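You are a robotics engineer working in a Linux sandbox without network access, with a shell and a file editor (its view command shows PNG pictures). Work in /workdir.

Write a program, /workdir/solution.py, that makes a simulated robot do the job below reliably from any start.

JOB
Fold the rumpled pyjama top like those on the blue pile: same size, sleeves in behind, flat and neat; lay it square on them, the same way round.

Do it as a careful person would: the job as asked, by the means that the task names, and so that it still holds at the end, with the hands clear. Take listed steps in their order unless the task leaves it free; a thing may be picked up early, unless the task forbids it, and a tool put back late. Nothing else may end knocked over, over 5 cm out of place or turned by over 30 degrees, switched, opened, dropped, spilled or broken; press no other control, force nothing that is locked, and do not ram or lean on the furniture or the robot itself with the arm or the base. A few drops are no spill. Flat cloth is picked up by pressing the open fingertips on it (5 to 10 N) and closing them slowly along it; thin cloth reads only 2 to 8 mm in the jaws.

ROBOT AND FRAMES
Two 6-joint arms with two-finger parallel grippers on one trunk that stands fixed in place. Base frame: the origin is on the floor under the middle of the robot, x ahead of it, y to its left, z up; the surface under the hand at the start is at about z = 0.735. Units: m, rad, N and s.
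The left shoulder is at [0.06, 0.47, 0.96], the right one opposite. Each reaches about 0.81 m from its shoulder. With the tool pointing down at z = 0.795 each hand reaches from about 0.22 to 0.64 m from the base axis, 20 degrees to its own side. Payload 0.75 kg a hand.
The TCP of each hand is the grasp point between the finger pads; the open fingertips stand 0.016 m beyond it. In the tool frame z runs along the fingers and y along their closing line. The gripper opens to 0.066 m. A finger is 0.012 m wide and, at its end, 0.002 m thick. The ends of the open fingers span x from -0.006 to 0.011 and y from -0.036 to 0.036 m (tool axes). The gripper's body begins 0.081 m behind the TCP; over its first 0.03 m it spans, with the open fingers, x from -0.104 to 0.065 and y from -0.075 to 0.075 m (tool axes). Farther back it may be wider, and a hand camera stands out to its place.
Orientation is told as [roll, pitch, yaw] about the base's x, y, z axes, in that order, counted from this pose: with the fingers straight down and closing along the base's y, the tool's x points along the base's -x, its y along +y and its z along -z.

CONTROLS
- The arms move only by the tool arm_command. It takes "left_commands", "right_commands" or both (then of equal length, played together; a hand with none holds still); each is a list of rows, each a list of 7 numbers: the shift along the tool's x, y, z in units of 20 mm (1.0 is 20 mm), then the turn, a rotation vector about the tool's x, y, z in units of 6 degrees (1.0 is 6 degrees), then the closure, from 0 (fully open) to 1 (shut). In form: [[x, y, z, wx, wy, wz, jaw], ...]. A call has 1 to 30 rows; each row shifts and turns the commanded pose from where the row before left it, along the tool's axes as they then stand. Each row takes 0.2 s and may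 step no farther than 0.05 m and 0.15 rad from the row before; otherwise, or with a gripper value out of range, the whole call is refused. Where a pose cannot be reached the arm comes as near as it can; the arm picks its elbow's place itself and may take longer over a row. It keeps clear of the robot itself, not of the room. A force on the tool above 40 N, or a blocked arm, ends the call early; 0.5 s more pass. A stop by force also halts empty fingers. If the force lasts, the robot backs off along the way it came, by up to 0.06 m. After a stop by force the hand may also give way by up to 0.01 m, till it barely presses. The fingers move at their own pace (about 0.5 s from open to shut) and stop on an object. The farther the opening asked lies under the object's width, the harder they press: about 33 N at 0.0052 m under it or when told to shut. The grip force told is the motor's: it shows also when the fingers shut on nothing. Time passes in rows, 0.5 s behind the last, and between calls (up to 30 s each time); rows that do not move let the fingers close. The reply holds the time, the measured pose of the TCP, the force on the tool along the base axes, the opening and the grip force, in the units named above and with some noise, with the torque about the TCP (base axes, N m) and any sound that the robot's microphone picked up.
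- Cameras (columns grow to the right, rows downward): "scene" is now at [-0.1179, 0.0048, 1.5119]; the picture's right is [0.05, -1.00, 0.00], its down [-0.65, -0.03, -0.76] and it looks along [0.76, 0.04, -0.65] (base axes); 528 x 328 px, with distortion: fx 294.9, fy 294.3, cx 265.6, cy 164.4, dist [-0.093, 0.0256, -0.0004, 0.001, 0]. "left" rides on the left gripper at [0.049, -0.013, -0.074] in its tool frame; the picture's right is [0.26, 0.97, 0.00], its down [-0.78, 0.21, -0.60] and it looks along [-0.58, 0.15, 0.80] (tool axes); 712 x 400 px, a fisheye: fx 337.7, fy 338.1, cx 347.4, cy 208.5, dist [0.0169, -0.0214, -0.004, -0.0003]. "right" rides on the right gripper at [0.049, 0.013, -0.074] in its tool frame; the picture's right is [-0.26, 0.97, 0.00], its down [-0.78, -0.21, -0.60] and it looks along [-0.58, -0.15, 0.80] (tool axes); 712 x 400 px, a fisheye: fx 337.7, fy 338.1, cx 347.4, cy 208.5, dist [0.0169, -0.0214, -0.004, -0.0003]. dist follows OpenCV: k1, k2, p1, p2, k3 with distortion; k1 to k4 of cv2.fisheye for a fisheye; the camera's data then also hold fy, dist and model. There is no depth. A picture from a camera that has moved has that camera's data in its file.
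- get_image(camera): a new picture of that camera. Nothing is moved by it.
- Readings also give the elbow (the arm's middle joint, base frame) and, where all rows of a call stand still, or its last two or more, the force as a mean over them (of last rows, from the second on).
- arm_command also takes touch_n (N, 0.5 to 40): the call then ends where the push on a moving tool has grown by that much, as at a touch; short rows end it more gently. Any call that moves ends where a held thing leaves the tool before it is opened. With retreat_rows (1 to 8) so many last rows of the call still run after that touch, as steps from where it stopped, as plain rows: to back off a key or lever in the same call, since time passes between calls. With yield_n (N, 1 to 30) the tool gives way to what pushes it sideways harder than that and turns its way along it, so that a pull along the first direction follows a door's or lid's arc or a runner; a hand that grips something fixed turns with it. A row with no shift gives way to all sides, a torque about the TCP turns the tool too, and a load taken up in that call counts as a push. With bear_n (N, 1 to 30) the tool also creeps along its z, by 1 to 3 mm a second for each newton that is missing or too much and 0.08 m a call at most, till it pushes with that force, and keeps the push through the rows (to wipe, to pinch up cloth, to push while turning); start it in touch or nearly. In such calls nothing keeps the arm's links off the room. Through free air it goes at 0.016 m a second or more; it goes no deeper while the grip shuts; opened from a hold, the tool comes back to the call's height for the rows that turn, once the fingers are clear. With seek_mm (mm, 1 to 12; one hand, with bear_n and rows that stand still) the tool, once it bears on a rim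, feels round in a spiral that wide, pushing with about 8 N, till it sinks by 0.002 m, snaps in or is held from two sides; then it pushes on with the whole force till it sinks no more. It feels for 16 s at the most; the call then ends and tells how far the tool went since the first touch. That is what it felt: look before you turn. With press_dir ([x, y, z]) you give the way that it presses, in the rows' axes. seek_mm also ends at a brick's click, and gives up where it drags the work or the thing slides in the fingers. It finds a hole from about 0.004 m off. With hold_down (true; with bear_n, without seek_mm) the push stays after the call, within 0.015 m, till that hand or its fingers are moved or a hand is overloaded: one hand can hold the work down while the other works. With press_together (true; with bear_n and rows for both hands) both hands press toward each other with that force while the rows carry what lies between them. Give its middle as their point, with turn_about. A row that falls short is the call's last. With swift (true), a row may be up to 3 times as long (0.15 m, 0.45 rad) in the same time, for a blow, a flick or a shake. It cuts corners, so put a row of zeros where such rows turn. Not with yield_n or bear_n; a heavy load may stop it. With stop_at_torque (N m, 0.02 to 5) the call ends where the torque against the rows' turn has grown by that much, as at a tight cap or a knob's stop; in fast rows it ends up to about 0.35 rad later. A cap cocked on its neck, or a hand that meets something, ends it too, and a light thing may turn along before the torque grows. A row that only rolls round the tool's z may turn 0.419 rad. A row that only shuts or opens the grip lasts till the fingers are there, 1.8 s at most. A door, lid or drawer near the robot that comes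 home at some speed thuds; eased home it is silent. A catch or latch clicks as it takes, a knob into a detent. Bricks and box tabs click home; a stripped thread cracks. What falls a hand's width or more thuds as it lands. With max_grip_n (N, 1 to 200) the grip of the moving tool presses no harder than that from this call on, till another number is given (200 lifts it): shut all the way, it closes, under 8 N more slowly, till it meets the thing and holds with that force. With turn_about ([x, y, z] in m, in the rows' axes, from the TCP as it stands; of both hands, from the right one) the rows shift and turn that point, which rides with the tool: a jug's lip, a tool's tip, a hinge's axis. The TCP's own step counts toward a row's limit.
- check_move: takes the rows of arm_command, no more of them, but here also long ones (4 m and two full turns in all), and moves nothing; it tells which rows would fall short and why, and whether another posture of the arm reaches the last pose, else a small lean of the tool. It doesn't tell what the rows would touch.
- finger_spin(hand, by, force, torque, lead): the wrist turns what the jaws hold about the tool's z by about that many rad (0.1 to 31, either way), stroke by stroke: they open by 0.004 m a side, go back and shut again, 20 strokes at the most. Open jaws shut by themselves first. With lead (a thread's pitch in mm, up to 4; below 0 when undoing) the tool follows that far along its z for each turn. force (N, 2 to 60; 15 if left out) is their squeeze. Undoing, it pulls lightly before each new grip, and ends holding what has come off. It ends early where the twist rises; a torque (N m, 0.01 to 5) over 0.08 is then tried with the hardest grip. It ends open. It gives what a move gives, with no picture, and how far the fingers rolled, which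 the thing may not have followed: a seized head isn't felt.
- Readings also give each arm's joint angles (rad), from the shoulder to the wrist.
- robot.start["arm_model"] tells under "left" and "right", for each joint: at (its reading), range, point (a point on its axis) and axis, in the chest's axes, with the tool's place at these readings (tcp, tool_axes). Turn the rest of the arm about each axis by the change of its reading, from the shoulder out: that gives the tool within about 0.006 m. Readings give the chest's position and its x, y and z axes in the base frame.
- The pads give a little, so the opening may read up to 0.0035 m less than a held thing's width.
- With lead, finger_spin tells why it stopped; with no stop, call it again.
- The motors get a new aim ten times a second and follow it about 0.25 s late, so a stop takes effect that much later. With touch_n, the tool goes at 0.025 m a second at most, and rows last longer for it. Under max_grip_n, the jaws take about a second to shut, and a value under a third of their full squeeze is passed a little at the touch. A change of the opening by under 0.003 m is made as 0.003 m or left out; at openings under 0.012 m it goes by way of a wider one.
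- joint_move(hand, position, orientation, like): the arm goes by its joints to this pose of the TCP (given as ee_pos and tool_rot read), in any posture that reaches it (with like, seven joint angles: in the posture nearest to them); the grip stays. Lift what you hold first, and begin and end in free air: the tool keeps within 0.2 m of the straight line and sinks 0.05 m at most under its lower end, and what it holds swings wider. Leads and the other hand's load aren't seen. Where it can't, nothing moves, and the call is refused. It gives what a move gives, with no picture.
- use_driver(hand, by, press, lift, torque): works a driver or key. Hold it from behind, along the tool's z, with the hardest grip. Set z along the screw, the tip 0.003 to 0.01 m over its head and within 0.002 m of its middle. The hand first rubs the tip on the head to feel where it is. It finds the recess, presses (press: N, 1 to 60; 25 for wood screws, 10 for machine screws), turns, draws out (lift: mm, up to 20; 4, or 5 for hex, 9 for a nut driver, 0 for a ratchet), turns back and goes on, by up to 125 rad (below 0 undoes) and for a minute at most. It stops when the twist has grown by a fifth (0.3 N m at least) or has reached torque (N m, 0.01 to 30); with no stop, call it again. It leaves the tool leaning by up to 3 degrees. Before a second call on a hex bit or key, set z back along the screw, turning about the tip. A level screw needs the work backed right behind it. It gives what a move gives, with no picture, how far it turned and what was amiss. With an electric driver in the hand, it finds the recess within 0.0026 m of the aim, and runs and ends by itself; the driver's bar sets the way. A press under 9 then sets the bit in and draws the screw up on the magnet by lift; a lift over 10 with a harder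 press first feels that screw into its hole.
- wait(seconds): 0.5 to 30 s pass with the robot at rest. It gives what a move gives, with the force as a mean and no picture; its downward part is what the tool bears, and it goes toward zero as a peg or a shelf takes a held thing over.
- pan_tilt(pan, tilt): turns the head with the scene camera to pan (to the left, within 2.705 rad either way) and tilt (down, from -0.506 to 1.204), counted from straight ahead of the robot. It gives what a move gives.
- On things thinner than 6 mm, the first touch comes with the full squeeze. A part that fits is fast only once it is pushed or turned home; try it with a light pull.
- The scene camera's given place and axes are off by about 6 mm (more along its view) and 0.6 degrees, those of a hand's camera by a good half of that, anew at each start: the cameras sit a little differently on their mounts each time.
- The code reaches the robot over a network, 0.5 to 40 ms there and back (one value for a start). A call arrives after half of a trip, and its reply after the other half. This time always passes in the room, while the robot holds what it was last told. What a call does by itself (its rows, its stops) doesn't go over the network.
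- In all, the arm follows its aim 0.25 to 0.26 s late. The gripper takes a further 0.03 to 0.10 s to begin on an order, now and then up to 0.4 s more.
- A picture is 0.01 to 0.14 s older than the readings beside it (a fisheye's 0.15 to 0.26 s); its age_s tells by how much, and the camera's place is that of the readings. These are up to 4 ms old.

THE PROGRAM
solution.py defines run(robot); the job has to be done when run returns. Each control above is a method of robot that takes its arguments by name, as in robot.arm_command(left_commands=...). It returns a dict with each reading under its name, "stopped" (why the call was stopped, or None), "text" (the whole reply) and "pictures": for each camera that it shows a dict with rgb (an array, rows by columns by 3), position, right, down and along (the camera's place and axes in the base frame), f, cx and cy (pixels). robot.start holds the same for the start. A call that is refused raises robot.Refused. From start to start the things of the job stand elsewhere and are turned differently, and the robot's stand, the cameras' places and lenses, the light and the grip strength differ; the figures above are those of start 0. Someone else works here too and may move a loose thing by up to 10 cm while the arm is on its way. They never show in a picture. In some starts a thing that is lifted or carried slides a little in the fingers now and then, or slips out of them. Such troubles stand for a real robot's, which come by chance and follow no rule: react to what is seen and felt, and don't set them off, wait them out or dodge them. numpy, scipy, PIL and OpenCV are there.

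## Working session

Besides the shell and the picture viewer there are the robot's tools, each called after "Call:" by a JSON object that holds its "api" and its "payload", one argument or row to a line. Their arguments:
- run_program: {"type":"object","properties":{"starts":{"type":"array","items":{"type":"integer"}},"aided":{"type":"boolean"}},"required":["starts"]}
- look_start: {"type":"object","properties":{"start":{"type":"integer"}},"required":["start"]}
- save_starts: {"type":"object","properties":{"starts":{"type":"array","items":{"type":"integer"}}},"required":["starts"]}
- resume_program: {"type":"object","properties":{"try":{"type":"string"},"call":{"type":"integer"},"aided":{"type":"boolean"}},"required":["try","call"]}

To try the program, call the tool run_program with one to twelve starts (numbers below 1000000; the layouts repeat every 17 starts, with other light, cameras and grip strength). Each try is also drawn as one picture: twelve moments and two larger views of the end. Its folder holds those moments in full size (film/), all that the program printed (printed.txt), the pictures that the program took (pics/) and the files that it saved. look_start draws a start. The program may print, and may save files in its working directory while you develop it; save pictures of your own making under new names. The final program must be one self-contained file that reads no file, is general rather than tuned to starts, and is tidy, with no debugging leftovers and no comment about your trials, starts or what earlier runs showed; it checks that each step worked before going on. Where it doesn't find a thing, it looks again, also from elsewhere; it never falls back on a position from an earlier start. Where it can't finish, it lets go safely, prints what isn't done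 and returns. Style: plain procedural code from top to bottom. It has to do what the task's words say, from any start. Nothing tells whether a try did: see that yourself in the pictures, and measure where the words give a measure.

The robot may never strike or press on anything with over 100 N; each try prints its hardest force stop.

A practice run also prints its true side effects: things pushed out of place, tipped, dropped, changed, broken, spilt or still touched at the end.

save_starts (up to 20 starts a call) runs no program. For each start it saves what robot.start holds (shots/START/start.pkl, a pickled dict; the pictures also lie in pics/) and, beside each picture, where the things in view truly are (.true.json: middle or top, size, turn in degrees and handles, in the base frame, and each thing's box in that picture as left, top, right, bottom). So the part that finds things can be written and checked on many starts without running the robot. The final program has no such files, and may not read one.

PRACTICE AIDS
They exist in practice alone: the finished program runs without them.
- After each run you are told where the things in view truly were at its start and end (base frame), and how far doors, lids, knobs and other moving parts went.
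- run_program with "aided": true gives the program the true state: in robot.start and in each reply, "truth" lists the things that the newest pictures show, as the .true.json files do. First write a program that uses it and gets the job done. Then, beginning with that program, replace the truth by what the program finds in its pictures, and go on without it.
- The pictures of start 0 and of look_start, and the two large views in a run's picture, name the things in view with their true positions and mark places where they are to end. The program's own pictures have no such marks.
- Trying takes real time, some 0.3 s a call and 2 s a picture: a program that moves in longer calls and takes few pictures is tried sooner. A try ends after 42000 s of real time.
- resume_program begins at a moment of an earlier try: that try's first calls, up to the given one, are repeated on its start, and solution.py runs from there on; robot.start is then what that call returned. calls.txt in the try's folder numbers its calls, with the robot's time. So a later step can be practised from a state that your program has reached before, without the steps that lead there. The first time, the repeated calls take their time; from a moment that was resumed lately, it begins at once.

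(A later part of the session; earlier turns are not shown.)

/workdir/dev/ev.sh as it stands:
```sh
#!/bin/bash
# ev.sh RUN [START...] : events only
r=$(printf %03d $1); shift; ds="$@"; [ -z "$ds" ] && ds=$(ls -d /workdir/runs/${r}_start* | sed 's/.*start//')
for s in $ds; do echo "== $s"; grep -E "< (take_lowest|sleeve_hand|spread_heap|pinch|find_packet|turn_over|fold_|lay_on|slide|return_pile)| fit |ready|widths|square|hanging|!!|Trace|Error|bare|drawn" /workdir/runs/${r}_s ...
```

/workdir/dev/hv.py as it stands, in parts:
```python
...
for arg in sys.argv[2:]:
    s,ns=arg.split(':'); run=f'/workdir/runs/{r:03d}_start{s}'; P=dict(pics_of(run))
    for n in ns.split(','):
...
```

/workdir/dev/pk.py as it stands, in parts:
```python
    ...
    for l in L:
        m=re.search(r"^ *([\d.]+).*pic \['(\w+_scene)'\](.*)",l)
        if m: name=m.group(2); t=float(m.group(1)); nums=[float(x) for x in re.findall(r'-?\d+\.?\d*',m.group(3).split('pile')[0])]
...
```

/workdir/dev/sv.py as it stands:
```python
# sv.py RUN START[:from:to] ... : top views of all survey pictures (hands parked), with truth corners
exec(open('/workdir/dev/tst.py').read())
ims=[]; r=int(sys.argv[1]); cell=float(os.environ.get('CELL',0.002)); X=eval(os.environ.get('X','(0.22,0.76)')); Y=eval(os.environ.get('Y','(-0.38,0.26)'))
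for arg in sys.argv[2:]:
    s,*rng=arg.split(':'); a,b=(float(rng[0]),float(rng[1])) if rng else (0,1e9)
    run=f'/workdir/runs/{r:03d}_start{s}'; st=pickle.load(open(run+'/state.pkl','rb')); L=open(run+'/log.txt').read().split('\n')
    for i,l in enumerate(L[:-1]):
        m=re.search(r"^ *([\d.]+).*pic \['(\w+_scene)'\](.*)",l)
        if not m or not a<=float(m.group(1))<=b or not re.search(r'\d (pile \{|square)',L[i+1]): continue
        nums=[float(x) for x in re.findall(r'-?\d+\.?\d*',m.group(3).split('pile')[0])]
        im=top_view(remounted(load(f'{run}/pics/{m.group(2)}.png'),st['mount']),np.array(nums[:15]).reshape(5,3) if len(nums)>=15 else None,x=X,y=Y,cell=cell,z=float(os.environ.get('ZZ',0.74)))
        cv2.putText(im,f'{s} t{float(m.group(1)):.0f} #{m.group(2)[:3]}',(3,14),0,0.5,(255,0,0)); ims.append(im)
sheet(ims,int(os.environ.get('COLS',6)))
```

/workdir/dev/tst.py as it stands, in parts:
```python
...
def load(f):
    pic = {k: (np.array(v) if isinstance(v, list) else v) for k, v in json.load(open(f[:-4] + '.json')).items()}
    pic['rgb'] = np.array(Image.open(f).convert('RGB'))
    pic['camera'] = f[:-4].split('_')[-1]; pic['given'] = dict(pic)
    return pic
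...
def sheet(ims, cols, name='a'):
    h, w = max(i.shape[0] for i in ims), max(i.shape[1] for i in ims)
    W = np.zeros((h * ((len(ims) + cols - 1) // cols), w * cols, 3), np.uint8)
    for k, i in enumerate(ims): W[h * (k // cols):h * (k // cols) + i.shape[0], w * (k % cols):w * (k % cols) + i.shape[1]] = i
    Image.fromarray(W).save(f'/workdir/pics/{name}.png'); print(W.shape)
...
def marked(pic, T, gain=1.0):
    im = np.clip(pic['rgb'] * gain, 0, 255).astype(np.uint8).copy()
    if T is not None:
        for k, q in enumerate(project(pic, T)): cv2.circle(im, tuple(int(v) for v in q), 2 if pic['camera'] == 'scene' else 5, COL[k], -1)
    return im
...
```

```bash
cd /workdir/dev; ./ev.sh 34 | tr '|' '\n' | cut -c1-170
```

```text
== 1
24 tl=0.267
39 tl=0.412
42 hanging 0.3490566037735849 [0.454 -0.185] 314.17297281603453
55 fit 0.62 [0.468 -0.304] -73 [1.017 1.008] hem-1:0.0 hem1:0.3 nec-1:0.9 sid-1:0.1 sle-1:0.8
55 ready F up F
79 fit 0.76 [0.351 -0.305] -98 [1.014 1.011] sid-1:0.6
79 ready F up T
104 fit 0.93 [0.362 -0.265] -90 [0.981 1.007] hem1:0.9 nec-1:0.7 nec1:0.8
104 ready T up F
125 fit 0.87 [0.389 -0.259] -88 [0.985 1. ] hem1:0.9 nec-1:0.8 nec1:0.7 sho-1:0.5
125 widths [0.176 0.172 0.17 0.17 0.158]
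138 drawn [-0.01 0.159] {'left': array([0.449, -0.05 ]), 'right': array([0.335, -0.062])}
149 find_packet={centre:[0.388 -0.001], angle:-1.630, size:[0.211 0.179], fill:0.972}
154 bare 0 1334
163 find_packet={centre:[0.427 -0.15 ], angle:3.069, size:[0.217 0.175], fill:0.985}
167 bare 0 1272
176 find_packet={centre:[0.427 -0.15 ], angle:3.069, size:[0.217 0.175], fill:0.984}
186 bare 0 1501
211 square F 0.0 [[8, 26, 22, 2, -2, 0, 2], [4, 12, 18, 18, 18, 14, 10], [6, 2, 0, 2, 2, 0, 2]]
244 bare 0 1201
253 return_pile=T
276 tl=0.267
292 tl=0.430
295 hanging 0.29245283018867924 [0.391 -0.226] 302.549454512234
308 fit 0.22 [0.342 -0.256] -95 [1.001 1.037] hem-1:0.0 hem1:0.3 nec-1:0.7 nec1:0.9 sho-1:0.0 sho1:0.1 sid-1:0.0 sle-1:0.0 sle1:0.
308 return_pile=T

== 10
33 tl=0.269
52 tl=0.432
55 hanging 0.4056603773584906 [0.472 -0.14 ] 321.6486884090025
69 fit 0.37 [0.476 -0.193] -66 [1.007 0.979] hem-1:0.0 hem1:0.0 nec-1:0.9 nec1:0.7 sid-1:0.0 sid1:0.6 sle-1:0.7 sle1:0.5
69 ready F up F
94 fit 0.64 [0.373 -0.233] -100 [1.019 0.95 ] hem-1:0.8 hem1:0.9 nec-1:0.6 sid-1:0.6 sle1:0.8
94 ready F up T
117 fit 0.86 [0.366 -0.242] -90 [0.981 0.959] hem1:0.9 nec-1:0.9 nec1:0.8 sle1:0.9
117 ready F up F
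140 fit 0.85 [0.376 -0.243] -89 [1.019 0.973] nec-1:0.9 sid1:0.9 sle1:0.4
140 ready F up T
164 fit 0.85 [0.375 -0.244] -89 [0.988 0.983] sid1:0.9 sle1:0.4
164 ready F up F
187 fit 0.81 [0.369 -0.244] -89 [1.002 0.971] sle1:0.2
187 ready F up T
210 fit 0.76 [0.366 -0.244] -91 [1.019 0.97 ] sho-1:0.8 sho1:0.9 sle1:0.0
210 ready F up F
289 tl=0.309
306 tl=0.370
321 tl=0.407
324 hanging 0.32547169811320753 [0.506 0.032] 31.209500278953698
339 spread_heap=F
343 return_pile=T

== 3
26 tl=0.275
40 tl=0.448
43 hanging 0.33490566037735847 [0.466 -0.139] 320.6962364673286
55 fit 0.58 [0.502 -0.235] -64 [1.019 0.951] hem-1:0.0 hem1:0.0 sid-1:0.0 sid1:0.8
55 ready F up F
79 fit 0.75 [0.351 -0.246] -100 [1.016 0.989] hem1:0.9 sid-1:0.5
79 ready F up T
103 fit 0.88 [0.356 -0.258] -92 [0.982 1.004] nec-1:0.8 nec1:0.9 sid1:0.9 sle1:0.9
103 ready T up F
125 fit 0.62 [0.386 -0.252] -92 [0.988 1.009] hem1:0.7 sho1:0.8 sid1:0.6
125 widths [0.156 0.156 0.152 0.147 0.148]
158 tl=0.282
174 tl=0.368
189 tl=0.379
206 tl=0.411
209 hanging 0.2641509433962264 [0.147 -0.237] 227.23983249294616
224 tl=0.403
226 hanging 0.24056603773584906 [0.167 -0.212] 235.8355086120043
241 spread_heap=F
269 tl=0.196
289 tl=0.435
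292 hanging 0.2358490566037736 [0.491 -0.066] 337.2303276558802
308 tl=0.424
311 hanging 0.2028301886792453 [0.456 -0.072] -0.20157730754011313
327 tl=0.429
330 hanging 0.25471698113207547 [0.267 -0.252] 282.0775040786605
345 tl=0.405
348 hanging 0.23113207547169812 [0.289 -0.261] 288.10910452940743
363 spread_heap=F
368 return_pile=T

== 4
26 tl=0.237
42 tl=0.433
45 hanging 0.37264150943396224 [0.481 -0.157] 322.8227771881799
58 fit 0.30 [0.516 -0.101] -48 [0.999 1.009] hem-1:0.0 hem1:0.0 sid-1:0.0 sid1:0.0 sle-1:0.7 sle1:0.1
108 tl=0.242
122 tl=0.430
125 hanging 0.3018867924528302 [0.406 -0.201] 306.8913405244431
139 fit 0.48 [0.434 -0.192] -82 [1.016 0.971] hem-1:0.0 hem1:0.2 nec-1:0.9 sho-1:0.8 sid-1:0.0 sle-1:0.0
139 ready F up F
163 fit 0.87 [0.423 -0.272] -86 [1.019 1.002] hem1:0.9 nec-1:0.1 sho-1:0.8
163 ready F up T
187 fit 0.83 [0.421 -0.264] -83 [0.988 0.985] hem-1:0.9 sid1:0.9 sle1:0.8
187 ready T up F
209 fit 0.80 [0.433 -0.264] -86 [0.996 1.004] hem1:0.8
209 widths [0.197 0.181 0.174 0.169 0.154]
250 tl=0.332
270 tl=0.351
286 tl=0.370
299 tl=0.378
324 tl=0.427
327 hanging 0.24056603773584906 [0.11 0.057] 146.36304092189476
342 spread_heap=F
346 return_pile=T

== 6
11 !! stopped in row 2 (left hand): the held thing left the tool; the commanded pose is now the measured one
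31 tl=0.149
46 tl=0.375
59 tl=0.449
62 hanging 0.45754716981132076 [0.465 0.085] 45.72019168112895
77 spread_heap=F
103 tl=0.317
119 tl=0.422
122 hanging 0.37735849056603776 [0.47 -0.126] 330.5853522617618
135 fit 0.44 [0.49 -0.241] -54 [1.007 0.946] hem-1:0.0 hem1:0.0 nec1:0.7 sid-1:0.0 sid1:0.0 sle1:0.8
182 tl=0.293
197 tl=0.392
199 hanging 0.3584905660377358 [0.446 -0.148] 327.15445880008156
212 fit 0.26 [0.48 -0.258] -56 [1.003 0.948] hem-1:0.0 hem1:0.0 nec-1:0.6 nec1:0.6 sho-1:0.6 sid-1:0.0 sid1:0.0 sle-1:0.6 sle1:0.8
254 tl=0.295
287 tl=0.449
290 hanging 0.4528301886792453 [0.524 0.043] 30.49370141284061
305 spread_heap=F
310 return_pile=T

== 9
25 tl=0.250
42 tl=0.420
45 hanging 0.35377358490566035 [0.462 -0.179] 316.2646998254732
58 fit 0.56 [0.485 -0.277] -69 [1.017 0.987] hem-1:0.0 hem1:0.0 sid-1:0.0 sid1:0.8 sle-1:0.8
58 ready F up F
83 fit 0.76 [0.365 -0.243] -92 [1.019 0.976] hem1:0.9 sho-1:0.8 sid-1:0.9 sle1:0.8
83 ready T up T
107 fit 0.88 [0.364 -0.258] -90 [0.981 0.989] nec-1:0.8 nec1:0.8 sid1:0.9
107 ready T up F
129 fit 0.86 [0.386 -0.256] -91 [0.981 0.998] hem1:0.7 sid1:0.9
129 widths [0.168 0.168 0.168 0.16 0.148]
165 tl=0.294
184 tl=0.287
199 tl=0.415
201 hanging 0.28773584905660377 [0.084 0.152] 148.91998451062565
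217 tl=0.391
219 hanging 0.29245283018867924 [0.135 -0.196] 232.55685251690488
234 tl=0.371
249 spread_heap=F
277 tl=0.245
296 tl=0.399
298 hanging 0.24528301886792453 [0.165 -0.248] 232.68683469021957
314 tl=0.412
317 hanging 0.27358490566037735 [0.131 -0.199] 225.52318892207043
334 tl=0.394
336 hanging 0.29245283018867924 [0.07 0.097] 146.98314229617378
352 tl=0.424
355 hanging 0.2783018867924528 [0.079 0.118] 145.0074403822563
370 spread_heap=F
374 return_pile=T
```

```bash
cd /workdir/dev; cat air.py air2.py; python3 air.py 34 | cut -c1-220
```

```text
# air.py RUN : what each holder has when hanging
exec(open('/workdir/dev/tst.py').read())
names=['hemA','hemB','slvA','slvB','nape']
for run in sorted(glob.glob(f'/workdir/runs/{int(sys.argv[1]):03d}_start*')):
    pos={}; w={}; out=[]; last=None
    for l in open(run+'/log.txt'):
        if ' fit ' in l and len(sys.argv)<3: break
        for m in re.finditer(r' ([lr])\[([^\]]*)\] e\[[^\]]*\] F\[[^\]]*\] w(-?[\d.]+)',l):
            pos[m.group(1)]=np.array([float(x) for x in m.group(2).split()]); w[m.group(1)]=float(m.group(3))
        m=re.search(r"pic \['(\w+_scene)'\](.*)",l)
        if m and pos:
            nums=[float(x) for x in re.findall(r'-?\d+\.?\d*',m.group(2))]
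            if len(nums)<15: continue
            T=np.array(nums[:15]).reshape(5,3); s=''
            for h in pos:
                if 0.6<w[h]<30:
                    d=np.linalg.norm(T-pos[h],axis=1); s+=f' {h}:{names[d.argmin()]}{d.min()*1000:.0f}(w{w[h]:.0f})'
            if s:
                o=np.argsort(T[:,2])[:2]; top=max(p[2] for h,p in pos.items() if 0.6<w[h]<30)
                s+=' low '+' '.join(f'{names[k]}{(top-T[k,2])*1000:.0f}' for k in o)
                out.append(m.group(1)[:3]+s)
        m=re.search(r'< (take_lowest|sleeve_hand).*-> (.*)',l)
        if m: out.append('=>'+m.group(2))
    print(run.split('/')[-1],' | '.join(out))
# air2.py RUN : every air grasp: true lowest corner, estimates, TCP at closing
exec(open('/workdir/dev/tst.py').read())
F=lambda s: np.array([float(x) for x in re.findall(r'-?\d+\.?\d*',s)])
mm=lambda v: 'None' if v is None else '('+' '.join(f'{x*1000:.0f}' for x in v)+')'
for run in sorted(glob.glob(f'/workdir/runs/{int(sys.argv[1]):03d}_start*')):
    if len(sys.argv)>2 and run.split('start')[-1] not in sys.argv[2:]: continue
    print('==',run.split('/')[-1]); est=None; T=None; pics=[]; n=0
    for l in open(run+'/log.txt'):
        m=re.search(r"pic \['(\d+)_(\w+)'\](.*)",l)
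        if m:
            v=F(m.group(3).split('pile')[0])
            if len(v)>=15: T=v[:15].reshape(5,3)
            if m.group(2)!='scene': pics.append(m.group(1))
        if '< lowest_from_hand' in l: n+=1
        m=re.search(r'< find_lowest \((\w+)\) -> (.*)',l)
        if m:
            hand={'l':'r','r':'l'}[m.group(1)[0]]; k=T[:,2].argmin(); low=T[k]
            est=None if 'None' in m.group(2) else F(m.group(2)); views=n; n=0
            if est is None: print(l.split()[0],hand,'none',views,pics[-3:])
        m=re.search(r'#\d+ 1  ([lr])\[([^\]]*)\] e.* w(-?[\d.]+)',l)
        if m and est is not None and m.group(1)==hand and float(m.group(3))<30:
            print(l.split()[0],hand,','.join(pics[-views:]),'true',k,mm(low),'est',mm(est-low),'tcp',mm(F(m.group(2))-low),'w',m.group(3)); est=None
034_start1 012 l:hemA69(w9) low slvB288 nape124 | =>0.267 | 027 r:slvB24(w2) low hemB443 slvA406 | =>0.412 | 038 l:hemB25(w2) r:slvB23(w2) low slvA287 nape180 | =>right
034_start10 012 l:hemB119(w7) low slvB285 hemA171 | =>0.269 | 028 r:slvB14(w4) low hemB459 slvA417 | =>0.432 | 040 l:hemB17(w2) r:slvB16(w4) low slvA258 hemA182 | =>right
034_start3 012 l:hemB100(w8) low slvB279 hemA196 | =>0.275 | 031 r:slvB7(w2) low hemB469 slvA447 | =>0.448 | 042 l:hemB25(w2) r:slvB22(w2) low slvA280 nape204 | =>right
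034_start4 012 l:hemA80(w8) low slvB264 nape119 | =>0.237 | 028 r:slvB38(w2) low hemB455 slvA413 | =>0.433 | 042 l:hemB37(w2) r:slvB34(w2) low slvA230 hemA187 | =>right
034_start6 012 l:hemB96(w9) low slvB156 slvA76 | =>0.149 | 030 r:slvB25(w2) low hemB412 slvA409 | =>0.375 | 048 l:slvA41(w2) low hemA477 slvB426 | =>0.449 | 059 l:slvA36(w2) r:hemA33(w3) low slvB296 nape189 | =>left | 08
034_start9 012 l:hemB116(w7) low slvB267 hemA213 | =>0.250 | 027 r:slvB26(w3) low hemB442 slvA413 | =>0.420 | 038 l:hemB28(w2) r:slvB30(w3) low slvA292 nape198 | =>right
```

```bash
cd /workdir/dev; CELL=0.0025 COLS=7 python3 sv.py 34 1 10 3 4 6 9
```

```text
(2160, 1792, 3)
```

View /workdir/pics/a.png

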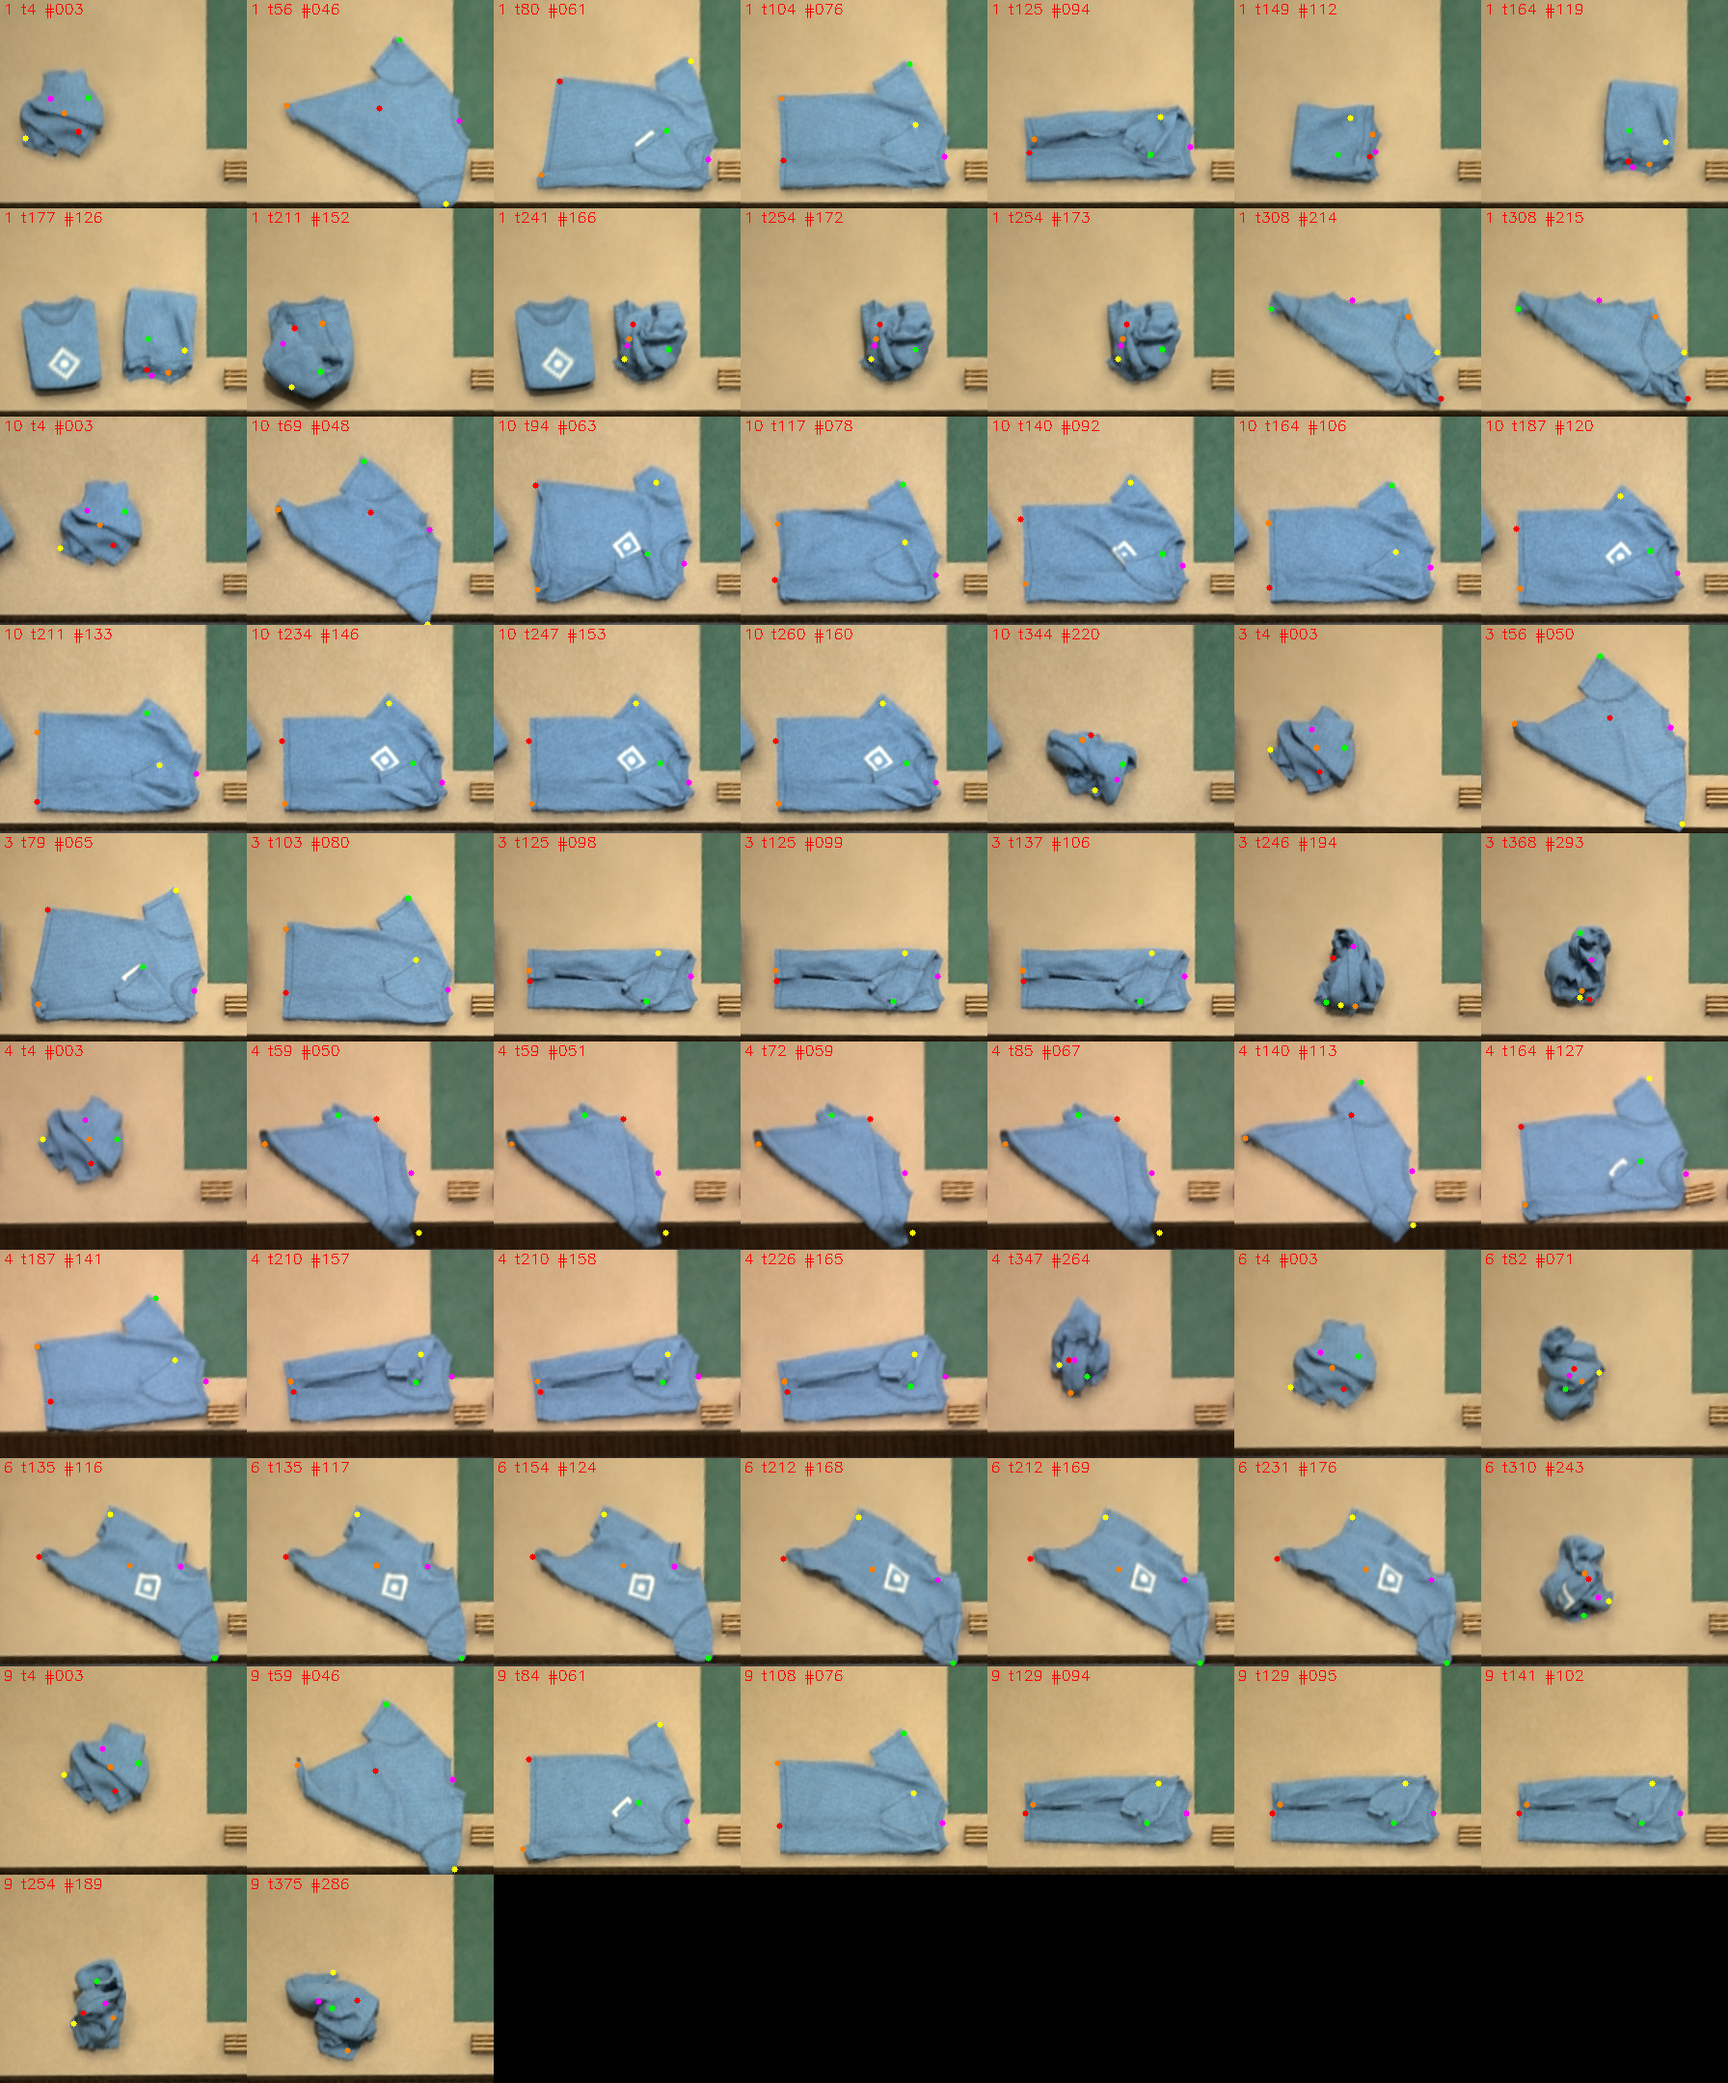

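```bash
cd /workdir/dev; python3 air.py 34 all | sed 's/ | \([0-9][0-9][0-9]\)/\n   \1/g' | grep -E "=>|start" | cut -c1-200
```

```text
034_start1 012 l:hemA69(w9) low slvB288 nape124 | =>0.267
   027 r:slvB24(w2) low hemB443 slvA406 | =>0.412
   038 l:hemB25(w2) r:slvB23(w2) low slvA287 nape180 | =>right
   181 r:hemB61(w10) low slvA265 nape72 | =>0.267
   198 l:slvA15(w2) low hemA466 slvB394 | =>0.430
   208 l:slvA12(w2) r:hemA44(w2) low hemB166 slvB110 | =>right
034_start10 012 l:hemB119(w7) low slvB285 hemA171 | =>0.269
   028 r:slvB14(w4) low hemB459 slvA417 | =>0.432
   040 l:hemB17(w2) r:slvB16(w4) low slvA258 hemA182 | =>right
   168 l:slvA43(w4) low hemB314 hemA284 | =>0.309
   182 r:hemB31(w3) low slvB403 nape361 | =>0.370
   198 l:slvB3(w5) low hemB423 slvA398 | =>0.407
   210 l:slvB1(w4) r:hemB31(w2) low slvA192 hemA173 | =>left
034_start3 012 l:hemB100(w8) low slvB279 hemA196 | =>0.275
   031 r:slvB7(w2) low hemB469 slvA447 | =>0.448
   042 l:hemB25(w2) r:slvB22(w2) low slvA280 nape204 | =>right
   114 r:slvA56(w7) low hemA289 hemB278 | =>0.282
   128 l:hemA29(w3) low slvA367 nape352 | =>0.368
   143 r:nape22(w2) low hemA388 hemB340 | =>0.379
   157 l:hemA16(w2) low slvA415 nape370 | =>0.411
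   169 l:hemA15(w2) r:nape58(w2) low hemB194 slvB183 | =>None
   174 r:slvA71(w2) low hemA432 hemB331 | =>0.403
   184 l:hemA31(w2) r:nape70(w2) low hemB150 slvB149 | =>None
   202 l:hemA65(w8) low nape171 slvA168 | =>0.196
   218 r:nape15(w2) low hemA426 hemB419 | =>0.435
   232 l:hemB48(w6) r:nape10(w2) low slvA154 slvB135 | =>None
   237 l:hemB52(w5) low nape431 slvA339 | =>0.424
   250 l:hemB51(w6) r:nape21(w2) low slvA185 slvB120 | =>None
   255 r:nape25(w2) low hemB411 hemA392 | =>0.429
   267 l:hemB26(w2) r:nape24(w2) low slvA168 slvB108 | =>None
   272 l:hemA26(w2) low nape416 slvB341 | =>0.405
   283 l:hemB34(w2) r:nape30(w2) low slvA164 slvB92 | =>None
034_start4 012 l:hemA80(w8) low slvB264 nape119 | =>0.237
   028 r:slvB38(w2) low hemB455 slvA413 | =>0.433
   042 l:hemB37(w2) r:slvB34(w2) low slvA230 hemA187 | =>right
   076 l:hemA86(w7) low slvB264 hemB202 | =>0.242
   094 r:slvB50(w4) low hemB447 slvA364 | =>0.430
   106 l:hemB25(w2) r:slvB46(w4) low slvA264 hemA134 | =>right
   173 r:slvA30(w6) low hemA324 hemB297 | =>0.332
   187 l:hemA28(w4) low slvA393 nape370 | =>0.351
   203 r:nape35(w5) low hemA384 hemB348 | =>0.370
   219 l:hemA20(w4) low slvA425 nape379 | =>0.378
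   244 r:nape36(w2) low hemA462 slvB287 | =>0.427
   254 l:hemA29(w3) r:nape45(w2) low slvB206 slvA54 | =>None
034_start6 012 l:hemB96(w9) low slvB156 slvA76 | =>0.149
   030 r:slvB25(w2) low hemB412 slvA409 | =>0.375
   048 l:slvA41(w2) low hemA477 slvB426 | =>0.449
   059 l:slvA36(w2) r:hemA33(w3) low slvB296 nape189 | =>left
   080 l:hemA28(w12) low slvA343 nape190 | =>0.317
   095 r:slvA27(w2) low hemA464 slvB436 | =>0.422
   109 l:hemA42(w3) r:slvA29(w2) low slvB235 nape192 | =>right
   132 l:hemB30(w6) low slvA311 hemA267 | =>0.293
   148 r:slvA23(w2) low hemA438 slvB400 | =>0.392
   161 l:hemA47(w3) r:slvA24(w2) low slvB223 nape166 | =>right
   184 r:hemB7(w8) low slvA330 nape162 | =>0.295
   223 l:slvA42(w2) low hemA484 slvB463 | =>0.449
   233 l:slvA38(w2) r:hemA36(w2) low slvB286 nape233 | =>left
034_start9 012 l:hemB116(w7) low slvB267 hemA213 | =>0.250
   027 r:slvB26(w3) low hemB442 slvA413 | =>0.420
   038 l:hemB28(w2) r:slvB30(w3) low slvA292 nape198 | =>right
   110 r:slvA17(w7) low hemA289 hemB275 | =>0.294
   124 l:hemB51(w4) low nape290 slvB278 | =>0.287
   140 r:nape20(w3) low hemA387 hemB387 | =>0.415
   150 l:hemB36(w2) r:nape31(w3) low slvA154 hemA125 | =>None
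   155 l:hemB34(w2) low nape406 slvA301 | =>0.391
   165 l:hemB36(w2) r:nape28(w2) low slvA134 hemA109 | =>None
   170 r:nape26(w2) low hemB348 hemA331 | =>0.371
   197 l:hemB27(w8) low slvB269 nape162 | =>0.245
   213 r:slvB35(w2) low hemB412 slvA313 | =>0.399
   223 l:hemB37(w2) r:slvB39(w2) low slvA223 hemA171 | =>None
   228 l:hemB36(w1) low slvB438 nape370 | =>0.412
   240 l:hemB36(w2) r:slvB51(w2) low slvA202 hemA173 | =>None
   245 r:slvB43(w2) low hemB406 hemA285 | =>0.394
   259 l:hemB28(w2) r:slvB50(w2) low slvA190 hemA186 | =>None
   264 l:hemB28(w2) low slvB453 nape371 | =>0.424
   276 l:hemB29(w2) r:slvB53(w2) low hemA196 slvA179 | =>None
```

```bash
cd /workdir/dev; cat > hang.py <<'EOF'
# hang.py RUN START... : all scene pictures taken while the garment is in the air
exec(open('/workdir/dev/tst.py').read())
ims=[]; r=int(sys.argv[1])
for arg in sys.argv[2:]:
    s,*rng=arg.split(':'); a,b=(float(rng[0]),float(rng[1])) if rng else (0,1e9)
    run=f'/workdir/runs/{r:03d}_start{s}'; L=open(run+'/log.txt').read().split('\n')
    for i,l in enumerate(L[:-1]):
        m=re.search(r"^ *([\d.]+).*pic \['(\w+_scene)'\](.*)",l)
        if not m or not a<=float(m.group(1))<=b: continue
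        nums=[float(x) for x in re.findall(r'-?\d+\.?\d*',m.group(3).split('pile')[0])]
        p=load(f'{run}/pics/{m.group(2)}.png')
        if p['along'][2]<-0.56: continue
        if os.environ.get('TWO') and 'hanging' not in L[i+1]: continue
        T=np.array(nums[:15]).reshape(5,3) if len(nums)>=15 else None
        im=marked(p,T,min(2.2,200/np.percentile(p['rgb'],85)))[0:300,150:400].copy()
        cv2.putText(im,f'{s} t{float(m.group(1)):.0f} #{m.group(2)[:3]}',(3,294),0,0.5,(255,0,0)); ims.append(im)
sheet(ims,int(os.environ.get('COLS',8)))
EOF
python3 hang.py 34 3:140:400 9:140:400 4:230:400
```

```text
(1500, 2000, 3)
```

View /workdir/pics/a.png

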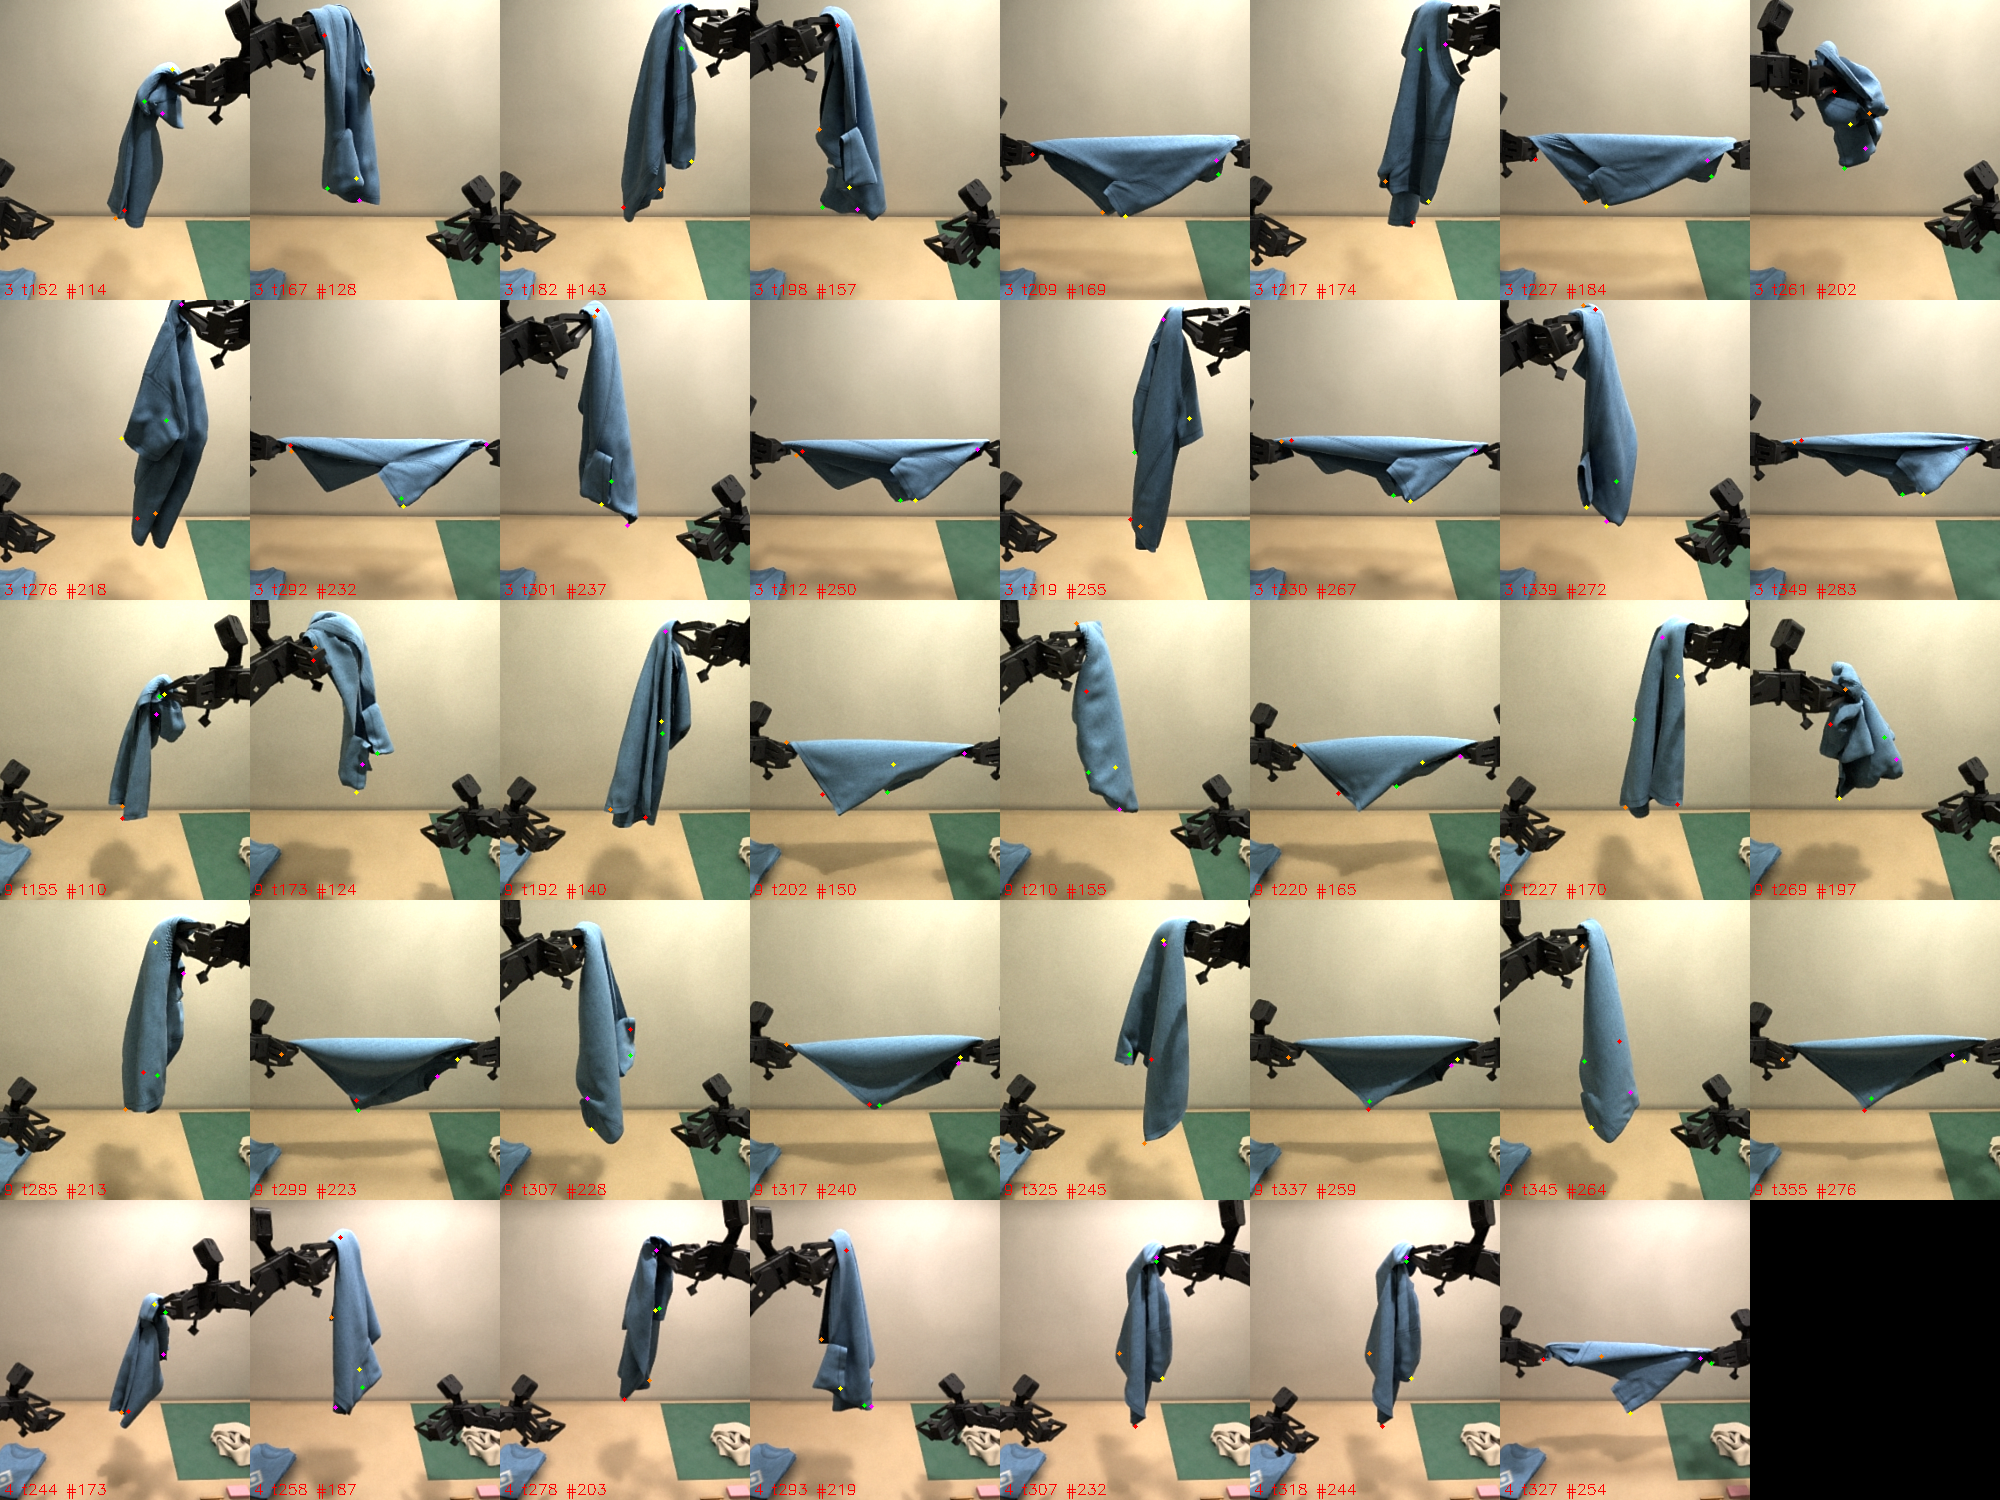

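```bash
cd /workdir/dev; awk '$1>=176 && $1<=216' ../runs/034_start1/log.txt | cut -c1-250 | grep -v find_again; ls ../runs/034_start1/pics | grep png | awk -F_ '$1>=126 && $1<=156' | tr '\n' ' '
```

```text
 176.8  1562   #105 12  l[0.242 0.501 1.023] e[ 2.  1. -7.] F[ 2. -2. -9.] w64.7 q4=0.0 r[ 0.242 -0.501  1.028] e[ 3. -1. -2.] F[-7.  1. -8.] w65.5 q4=-0.0
 176.8  1562   #106 pic ['126_scene'] [[0.342, -0.12, 0.742], [0.335, -0.176, 0.742], [0.422, -0.124, 0.746], [0.392, -0.219, 0.741]] [0.326, -0.133, 0.737] 0.26 pile
 176.8  1563 pile {'score': np.float32(1.1960702), 'centre': array([0.384, 0.092]), 'angle': np.float64(0.0)}
 176.8  1563 < find_packet (<(380, 581)>, 3.069) -> {centre:[ 0.427 -0.15 ], angle:3.069, size:[0.217 0.175], fill:0.984}
 181.5  1566   #107 18  l[ 0.326 -0.078  0.788] e[-3.  1. -7.] F[ 2. -3.  4.] w58.8 q4=-0.2 r[ 0.327 -0.211  0.794] e[-3. -1. -1.] F[2. 1. 6.] w59.4 q4=-0.3
 181.5  1567   #108 pic ['128_left'] [[0.342, -0.12, 0.742], [0.335, -0.176, 0.742], [0.422, -0.124, 0.746], [0.392, -0.219, 0.741]] [0.326, -0.133, 0.737] 0.26
 181.5  1568   #109 pic ['129_right'] [[0.342, -0.12, 0.742], [0.335, -0.176, 0.742], [0.422, -0.124, 0.746], [0.392, -0.219, 0.741]] [0.326, -0.133, 0.737] 0.26
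 183.0  1583   #110 3  l[ 0.331 -0.068  0.761] e[-2. -0.  4.] F[-1. -0. 13.] w59.1 q4=-0.2 r[ 0.332 -0.219  0.759] e[-1.  0.  2.] F[-6. -4. 16.] w59.9 q4=-0.5
 186.3  1641   #111 11  l[ 0.335 -0.072  0.755] e[ 2. -4.  6.] F[-2.  1. 10.] w5.6 q4=-0.2 r[ 0.335 -0.217  0.754] e[2. 2. 5.] F[-5. -4. 19.] w7.6 q4=-0.5
 186.3  1641 < pinch ({left:{spot:[ 0.339 -0.077], yaw:1.499, lean:[ 0.251 -0.138], out:[-0.997  0.072], dip:0.260, opening:0.058, cost:0.014, inner:[ 0.362 -0.086], offse -> True
 186.3  1642   #112 pic ['133_scene'] [[0.334, -0.121, 0.739], [0.326, -0.171, 0.743], [0.414, -0.125, 0.747], [0.382, -0.219, 0.741]] [0.321, -0.131, 0.737] 0.25 pile (0.401, 0.091, 0.766, 7.0) (0.412, 0.101, 0.745, 5.0)
 186.3  1642 bare 0 1501
 186.3  1644   #113 pic ['134_scene'] [[0.334, -0.121, 0.739], [0.326, -0.171, 0.743], [0.414, -0.125, 0.747], [0.382, -0.219, 0.741]] [0.321, -0.131, 0.737] 0.25 pile (0.401, 0.091, 0.766, 7.0) (0.412, 0.101, 0.745, 5.0)
 186.3  1646   #114 pic ['135_left'] [[0.334, -0.121, 0.739], [0.326, -0.171, 0.743], [0.414, -0.125, 0.747], [0.382, -0.219, 0.741]] [0.321, -0.131, 0.737] 0.25
 186.3  1647   #115 pic ['136_right'] [[0.334, -0.121, 0.739], [0.326, -0.171, 0.743], [0.414, -0.125, 0.747], [0.382, -0.219, 0.741]] [0.321, -0.131, 0.737] 0.25
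 189.1  1684   #116 10  l[ 0.41  -0.076  1.009] e[  1.  -1. -10.] F[-1.  0. -6.] w2.2 q4=-0.4 r[ 0.416 -0.219  1.017] e[ 2.  4. -6.] F[-6. -4. -5.] w3.9 q4=-0.1
 192.0  1714   #117 12  l[0.292 0.164 1.014] e[ 2. -3. -6.] F[  8. -11.   2.] w2.0 q4=0.1 r[0.292 0.017 1.006] e[ 3.  3. -4.] F[-10. -18.  -7.] w3.9 q4=0.1
 192.9  1722   #118 1  l[0.291 0.168 1.02 ] e[ 1.  1. -0.] F[ 2. -4. -4.] w2.0 q4=0.1 r[0.289 0.013 1.01 ] e[ 0. -1.  0.] F[10. 19.  3.] w3.9 q4=0.1
 192.9  1723   #119 pic ['140_scene'] [[0.28, 0.127, 0.991], [0.264, 0.047, 0.995], [0.31, 0.106, 0.884], [0.226, 0.138, 0.874]] [0.265, 0.153, 0.982] 0.14 pile (0.401, 0.091, 0.766, 7.0) (0.412, 0.101, 0.745, 5.0)
 196.2  1769   #120 13  l[0.449 0.167 0.812] e[-2.  0. -2.] F[-12.   7.   3.] w2.0 q4=0.1 r[0.438 0.012 0.814] e[-2. -1.  0.] F[-16. -17.   2.] w3.9 q4=0.1
 196.2  1770   #121 pic ['142_scene'] [[0.449, 0.142, 0.802], [0.425, 0.055, 0.812], [0.349, 0.112, 0.809], [0.313, 0.175, 0.809]] [0.427, 0.171, 0.801] 0.24 pile (0.401, 0.091, 0.766, 7.0) (0.412, 0.101, 0.745, 5.0)
 196.2  1770 over 0.0326666666666667 0.0
 199.5  1820   #122 13  l[0.285 0.141 1.023] e[ 3. -1.  3.] F[-0. -1. -8.] w2.0 q4=0.1 r[ 0.302 -0.007  1.01 ] e[1. 2. 1.] F[-10. -17.  -7.] w3.6 q4=0.1
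 200.3  1828   #123 1  l[0.282 0.145 1.02 ] e[ 0.  3. -1.] F[  9. -11.   4.] w2.0 q4=0.1 r[ 0.3   -0.011  1.008] e[-1. -2. -2.] F[10. 19.  6.] w3.6 q4=0.1
 200.3  1829   #124 pic ['145_scene'] [[0.275, 0.103, 0.986], [0.272, 0.023, 0.995], [0.288, 0.065, 0.877], [0.235, 0.126, 0.86]] [0.268, 0.135, 0.977] 0.13 pile (0.401, 0.091, 0.766, 7.0) (0.412, 0.101, 0.745, 5.0)
 203.5  1870   #125 13  l[0.438 0.167 0.811] e[-4.  1. -3.] F[-12.   8.   3.] w2.0 q4=0.1 r[0.448 0.007 0.808] e[-3. -4. -6.] F[-13. -14.   2.] w3.9 q4=0.2
 204.3  1879   #126 1  l[0.444 0.166 0.814] e[ 2. -0. -0.] F[-13.   9.   2.] w2.0 q4=0.1 r[0.454 0.015 0.818] e[4. 3. 4.] F[-17. -18.   1.] w3.6 q4=0.2
 204.3  1880   #127 pic ['148_scene'] [[0.445, 0.138, 0.805], [0.433, 0.055, 0.816], [0.343, 0.069, 0.816], [0.305, 0.144, 0.82]] [0.417, 0.164, 0.798] 0.25 pile (0.401, 0.091, 0.766, 7.0) (0.412, 0.101, 0.745, 5.0)
 204.3  1880 over 0.01466666666666668 0.009333333333333341
 206.4  1907   #128 7  l[0.51  0.176 0.825] e[ 3. -0. -1.] F[-15.   9.   1.] w50.4 q4=0.1 r[0.519 0.025 0.833] e[3. 4. 4.] F[-20. -19.   1.] w50.4 q4=0.2
 207.6  1916   #129 3  l[0.512 0.176 0.908] e[5. 0. 1.] F[-2.  1. -7.] w50.4 q4=0.1 r[0.52  0.025 0.912] e[4. 4. 3.] F[ 1.  1. -6.] w50.4 q4=0.2
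 207.6  1916 < lay_on_pile ({pic:<pic>, mask:<(380, 581)>, print:<(380, 581)>, hidden:<(380, 581)>, z:0.743}, {centre:[ 0.427 -0.15 ], angle:3.069, size:[0.217 0.175], fill:0.98 -> True
 211.4  1918   #130 16  l[0.242 0.498 1.033] e[ 2. -2.  3.] F[ 9. -1.  4.] w63.6 q4=-0.0 r[ 0.244 -0.498  1.037] e[4. 2. 7.] F[ 3. -2. -8.] w66.1 q4=0.0
 211.4  1919   #131 pic ['152_scene'] [[0.449, 0.136, 0.801], [0.462, 0.063, 0.789], [0.337, 0.07, 0.817], [0.297, 0.145, 0.816]] [0.409, 0.167, 0.8] 0.28 pile
 211.4  1919 square False 0.0 [[8, 26, 22, 2, -2, 0, 2], [4, 12, 18, 18, 18, 14, 10], [6, 2, 0, 2, 2, 0, 2]]
 214.2  1921   #132 10  l[0.302 0.193 0.988] e[ 3.  2. -2.] F[-8.  9. -3.] w63.6 q4=0.0
 214.2  1921   #133 pic ['154_left'] [[0.449, 0.136, 0.801], [0.462, 0.063, 0.789], [0.337, 0.07, 0.817], [0.297, 0.145, 0.816]] [0.409, 0.167, 0.8] 0.28
126_scene.png 128_left.png 129_right.png 133_scene.png 134_scene.png 135_left.png 136_right.png 140_scene.png 142_scene.png 145_scene.png 148_scene.png 152_scene.png 154_left.png 
```

```bash
cd /workdir/dev; C="(0.40,-0.02)" H=85 Z=480 COLS=4 python3 two.py 34:1:126,128,129,134,135,136,140,142,145,148,152,154
```

```text
(891, 1920, 3)
```

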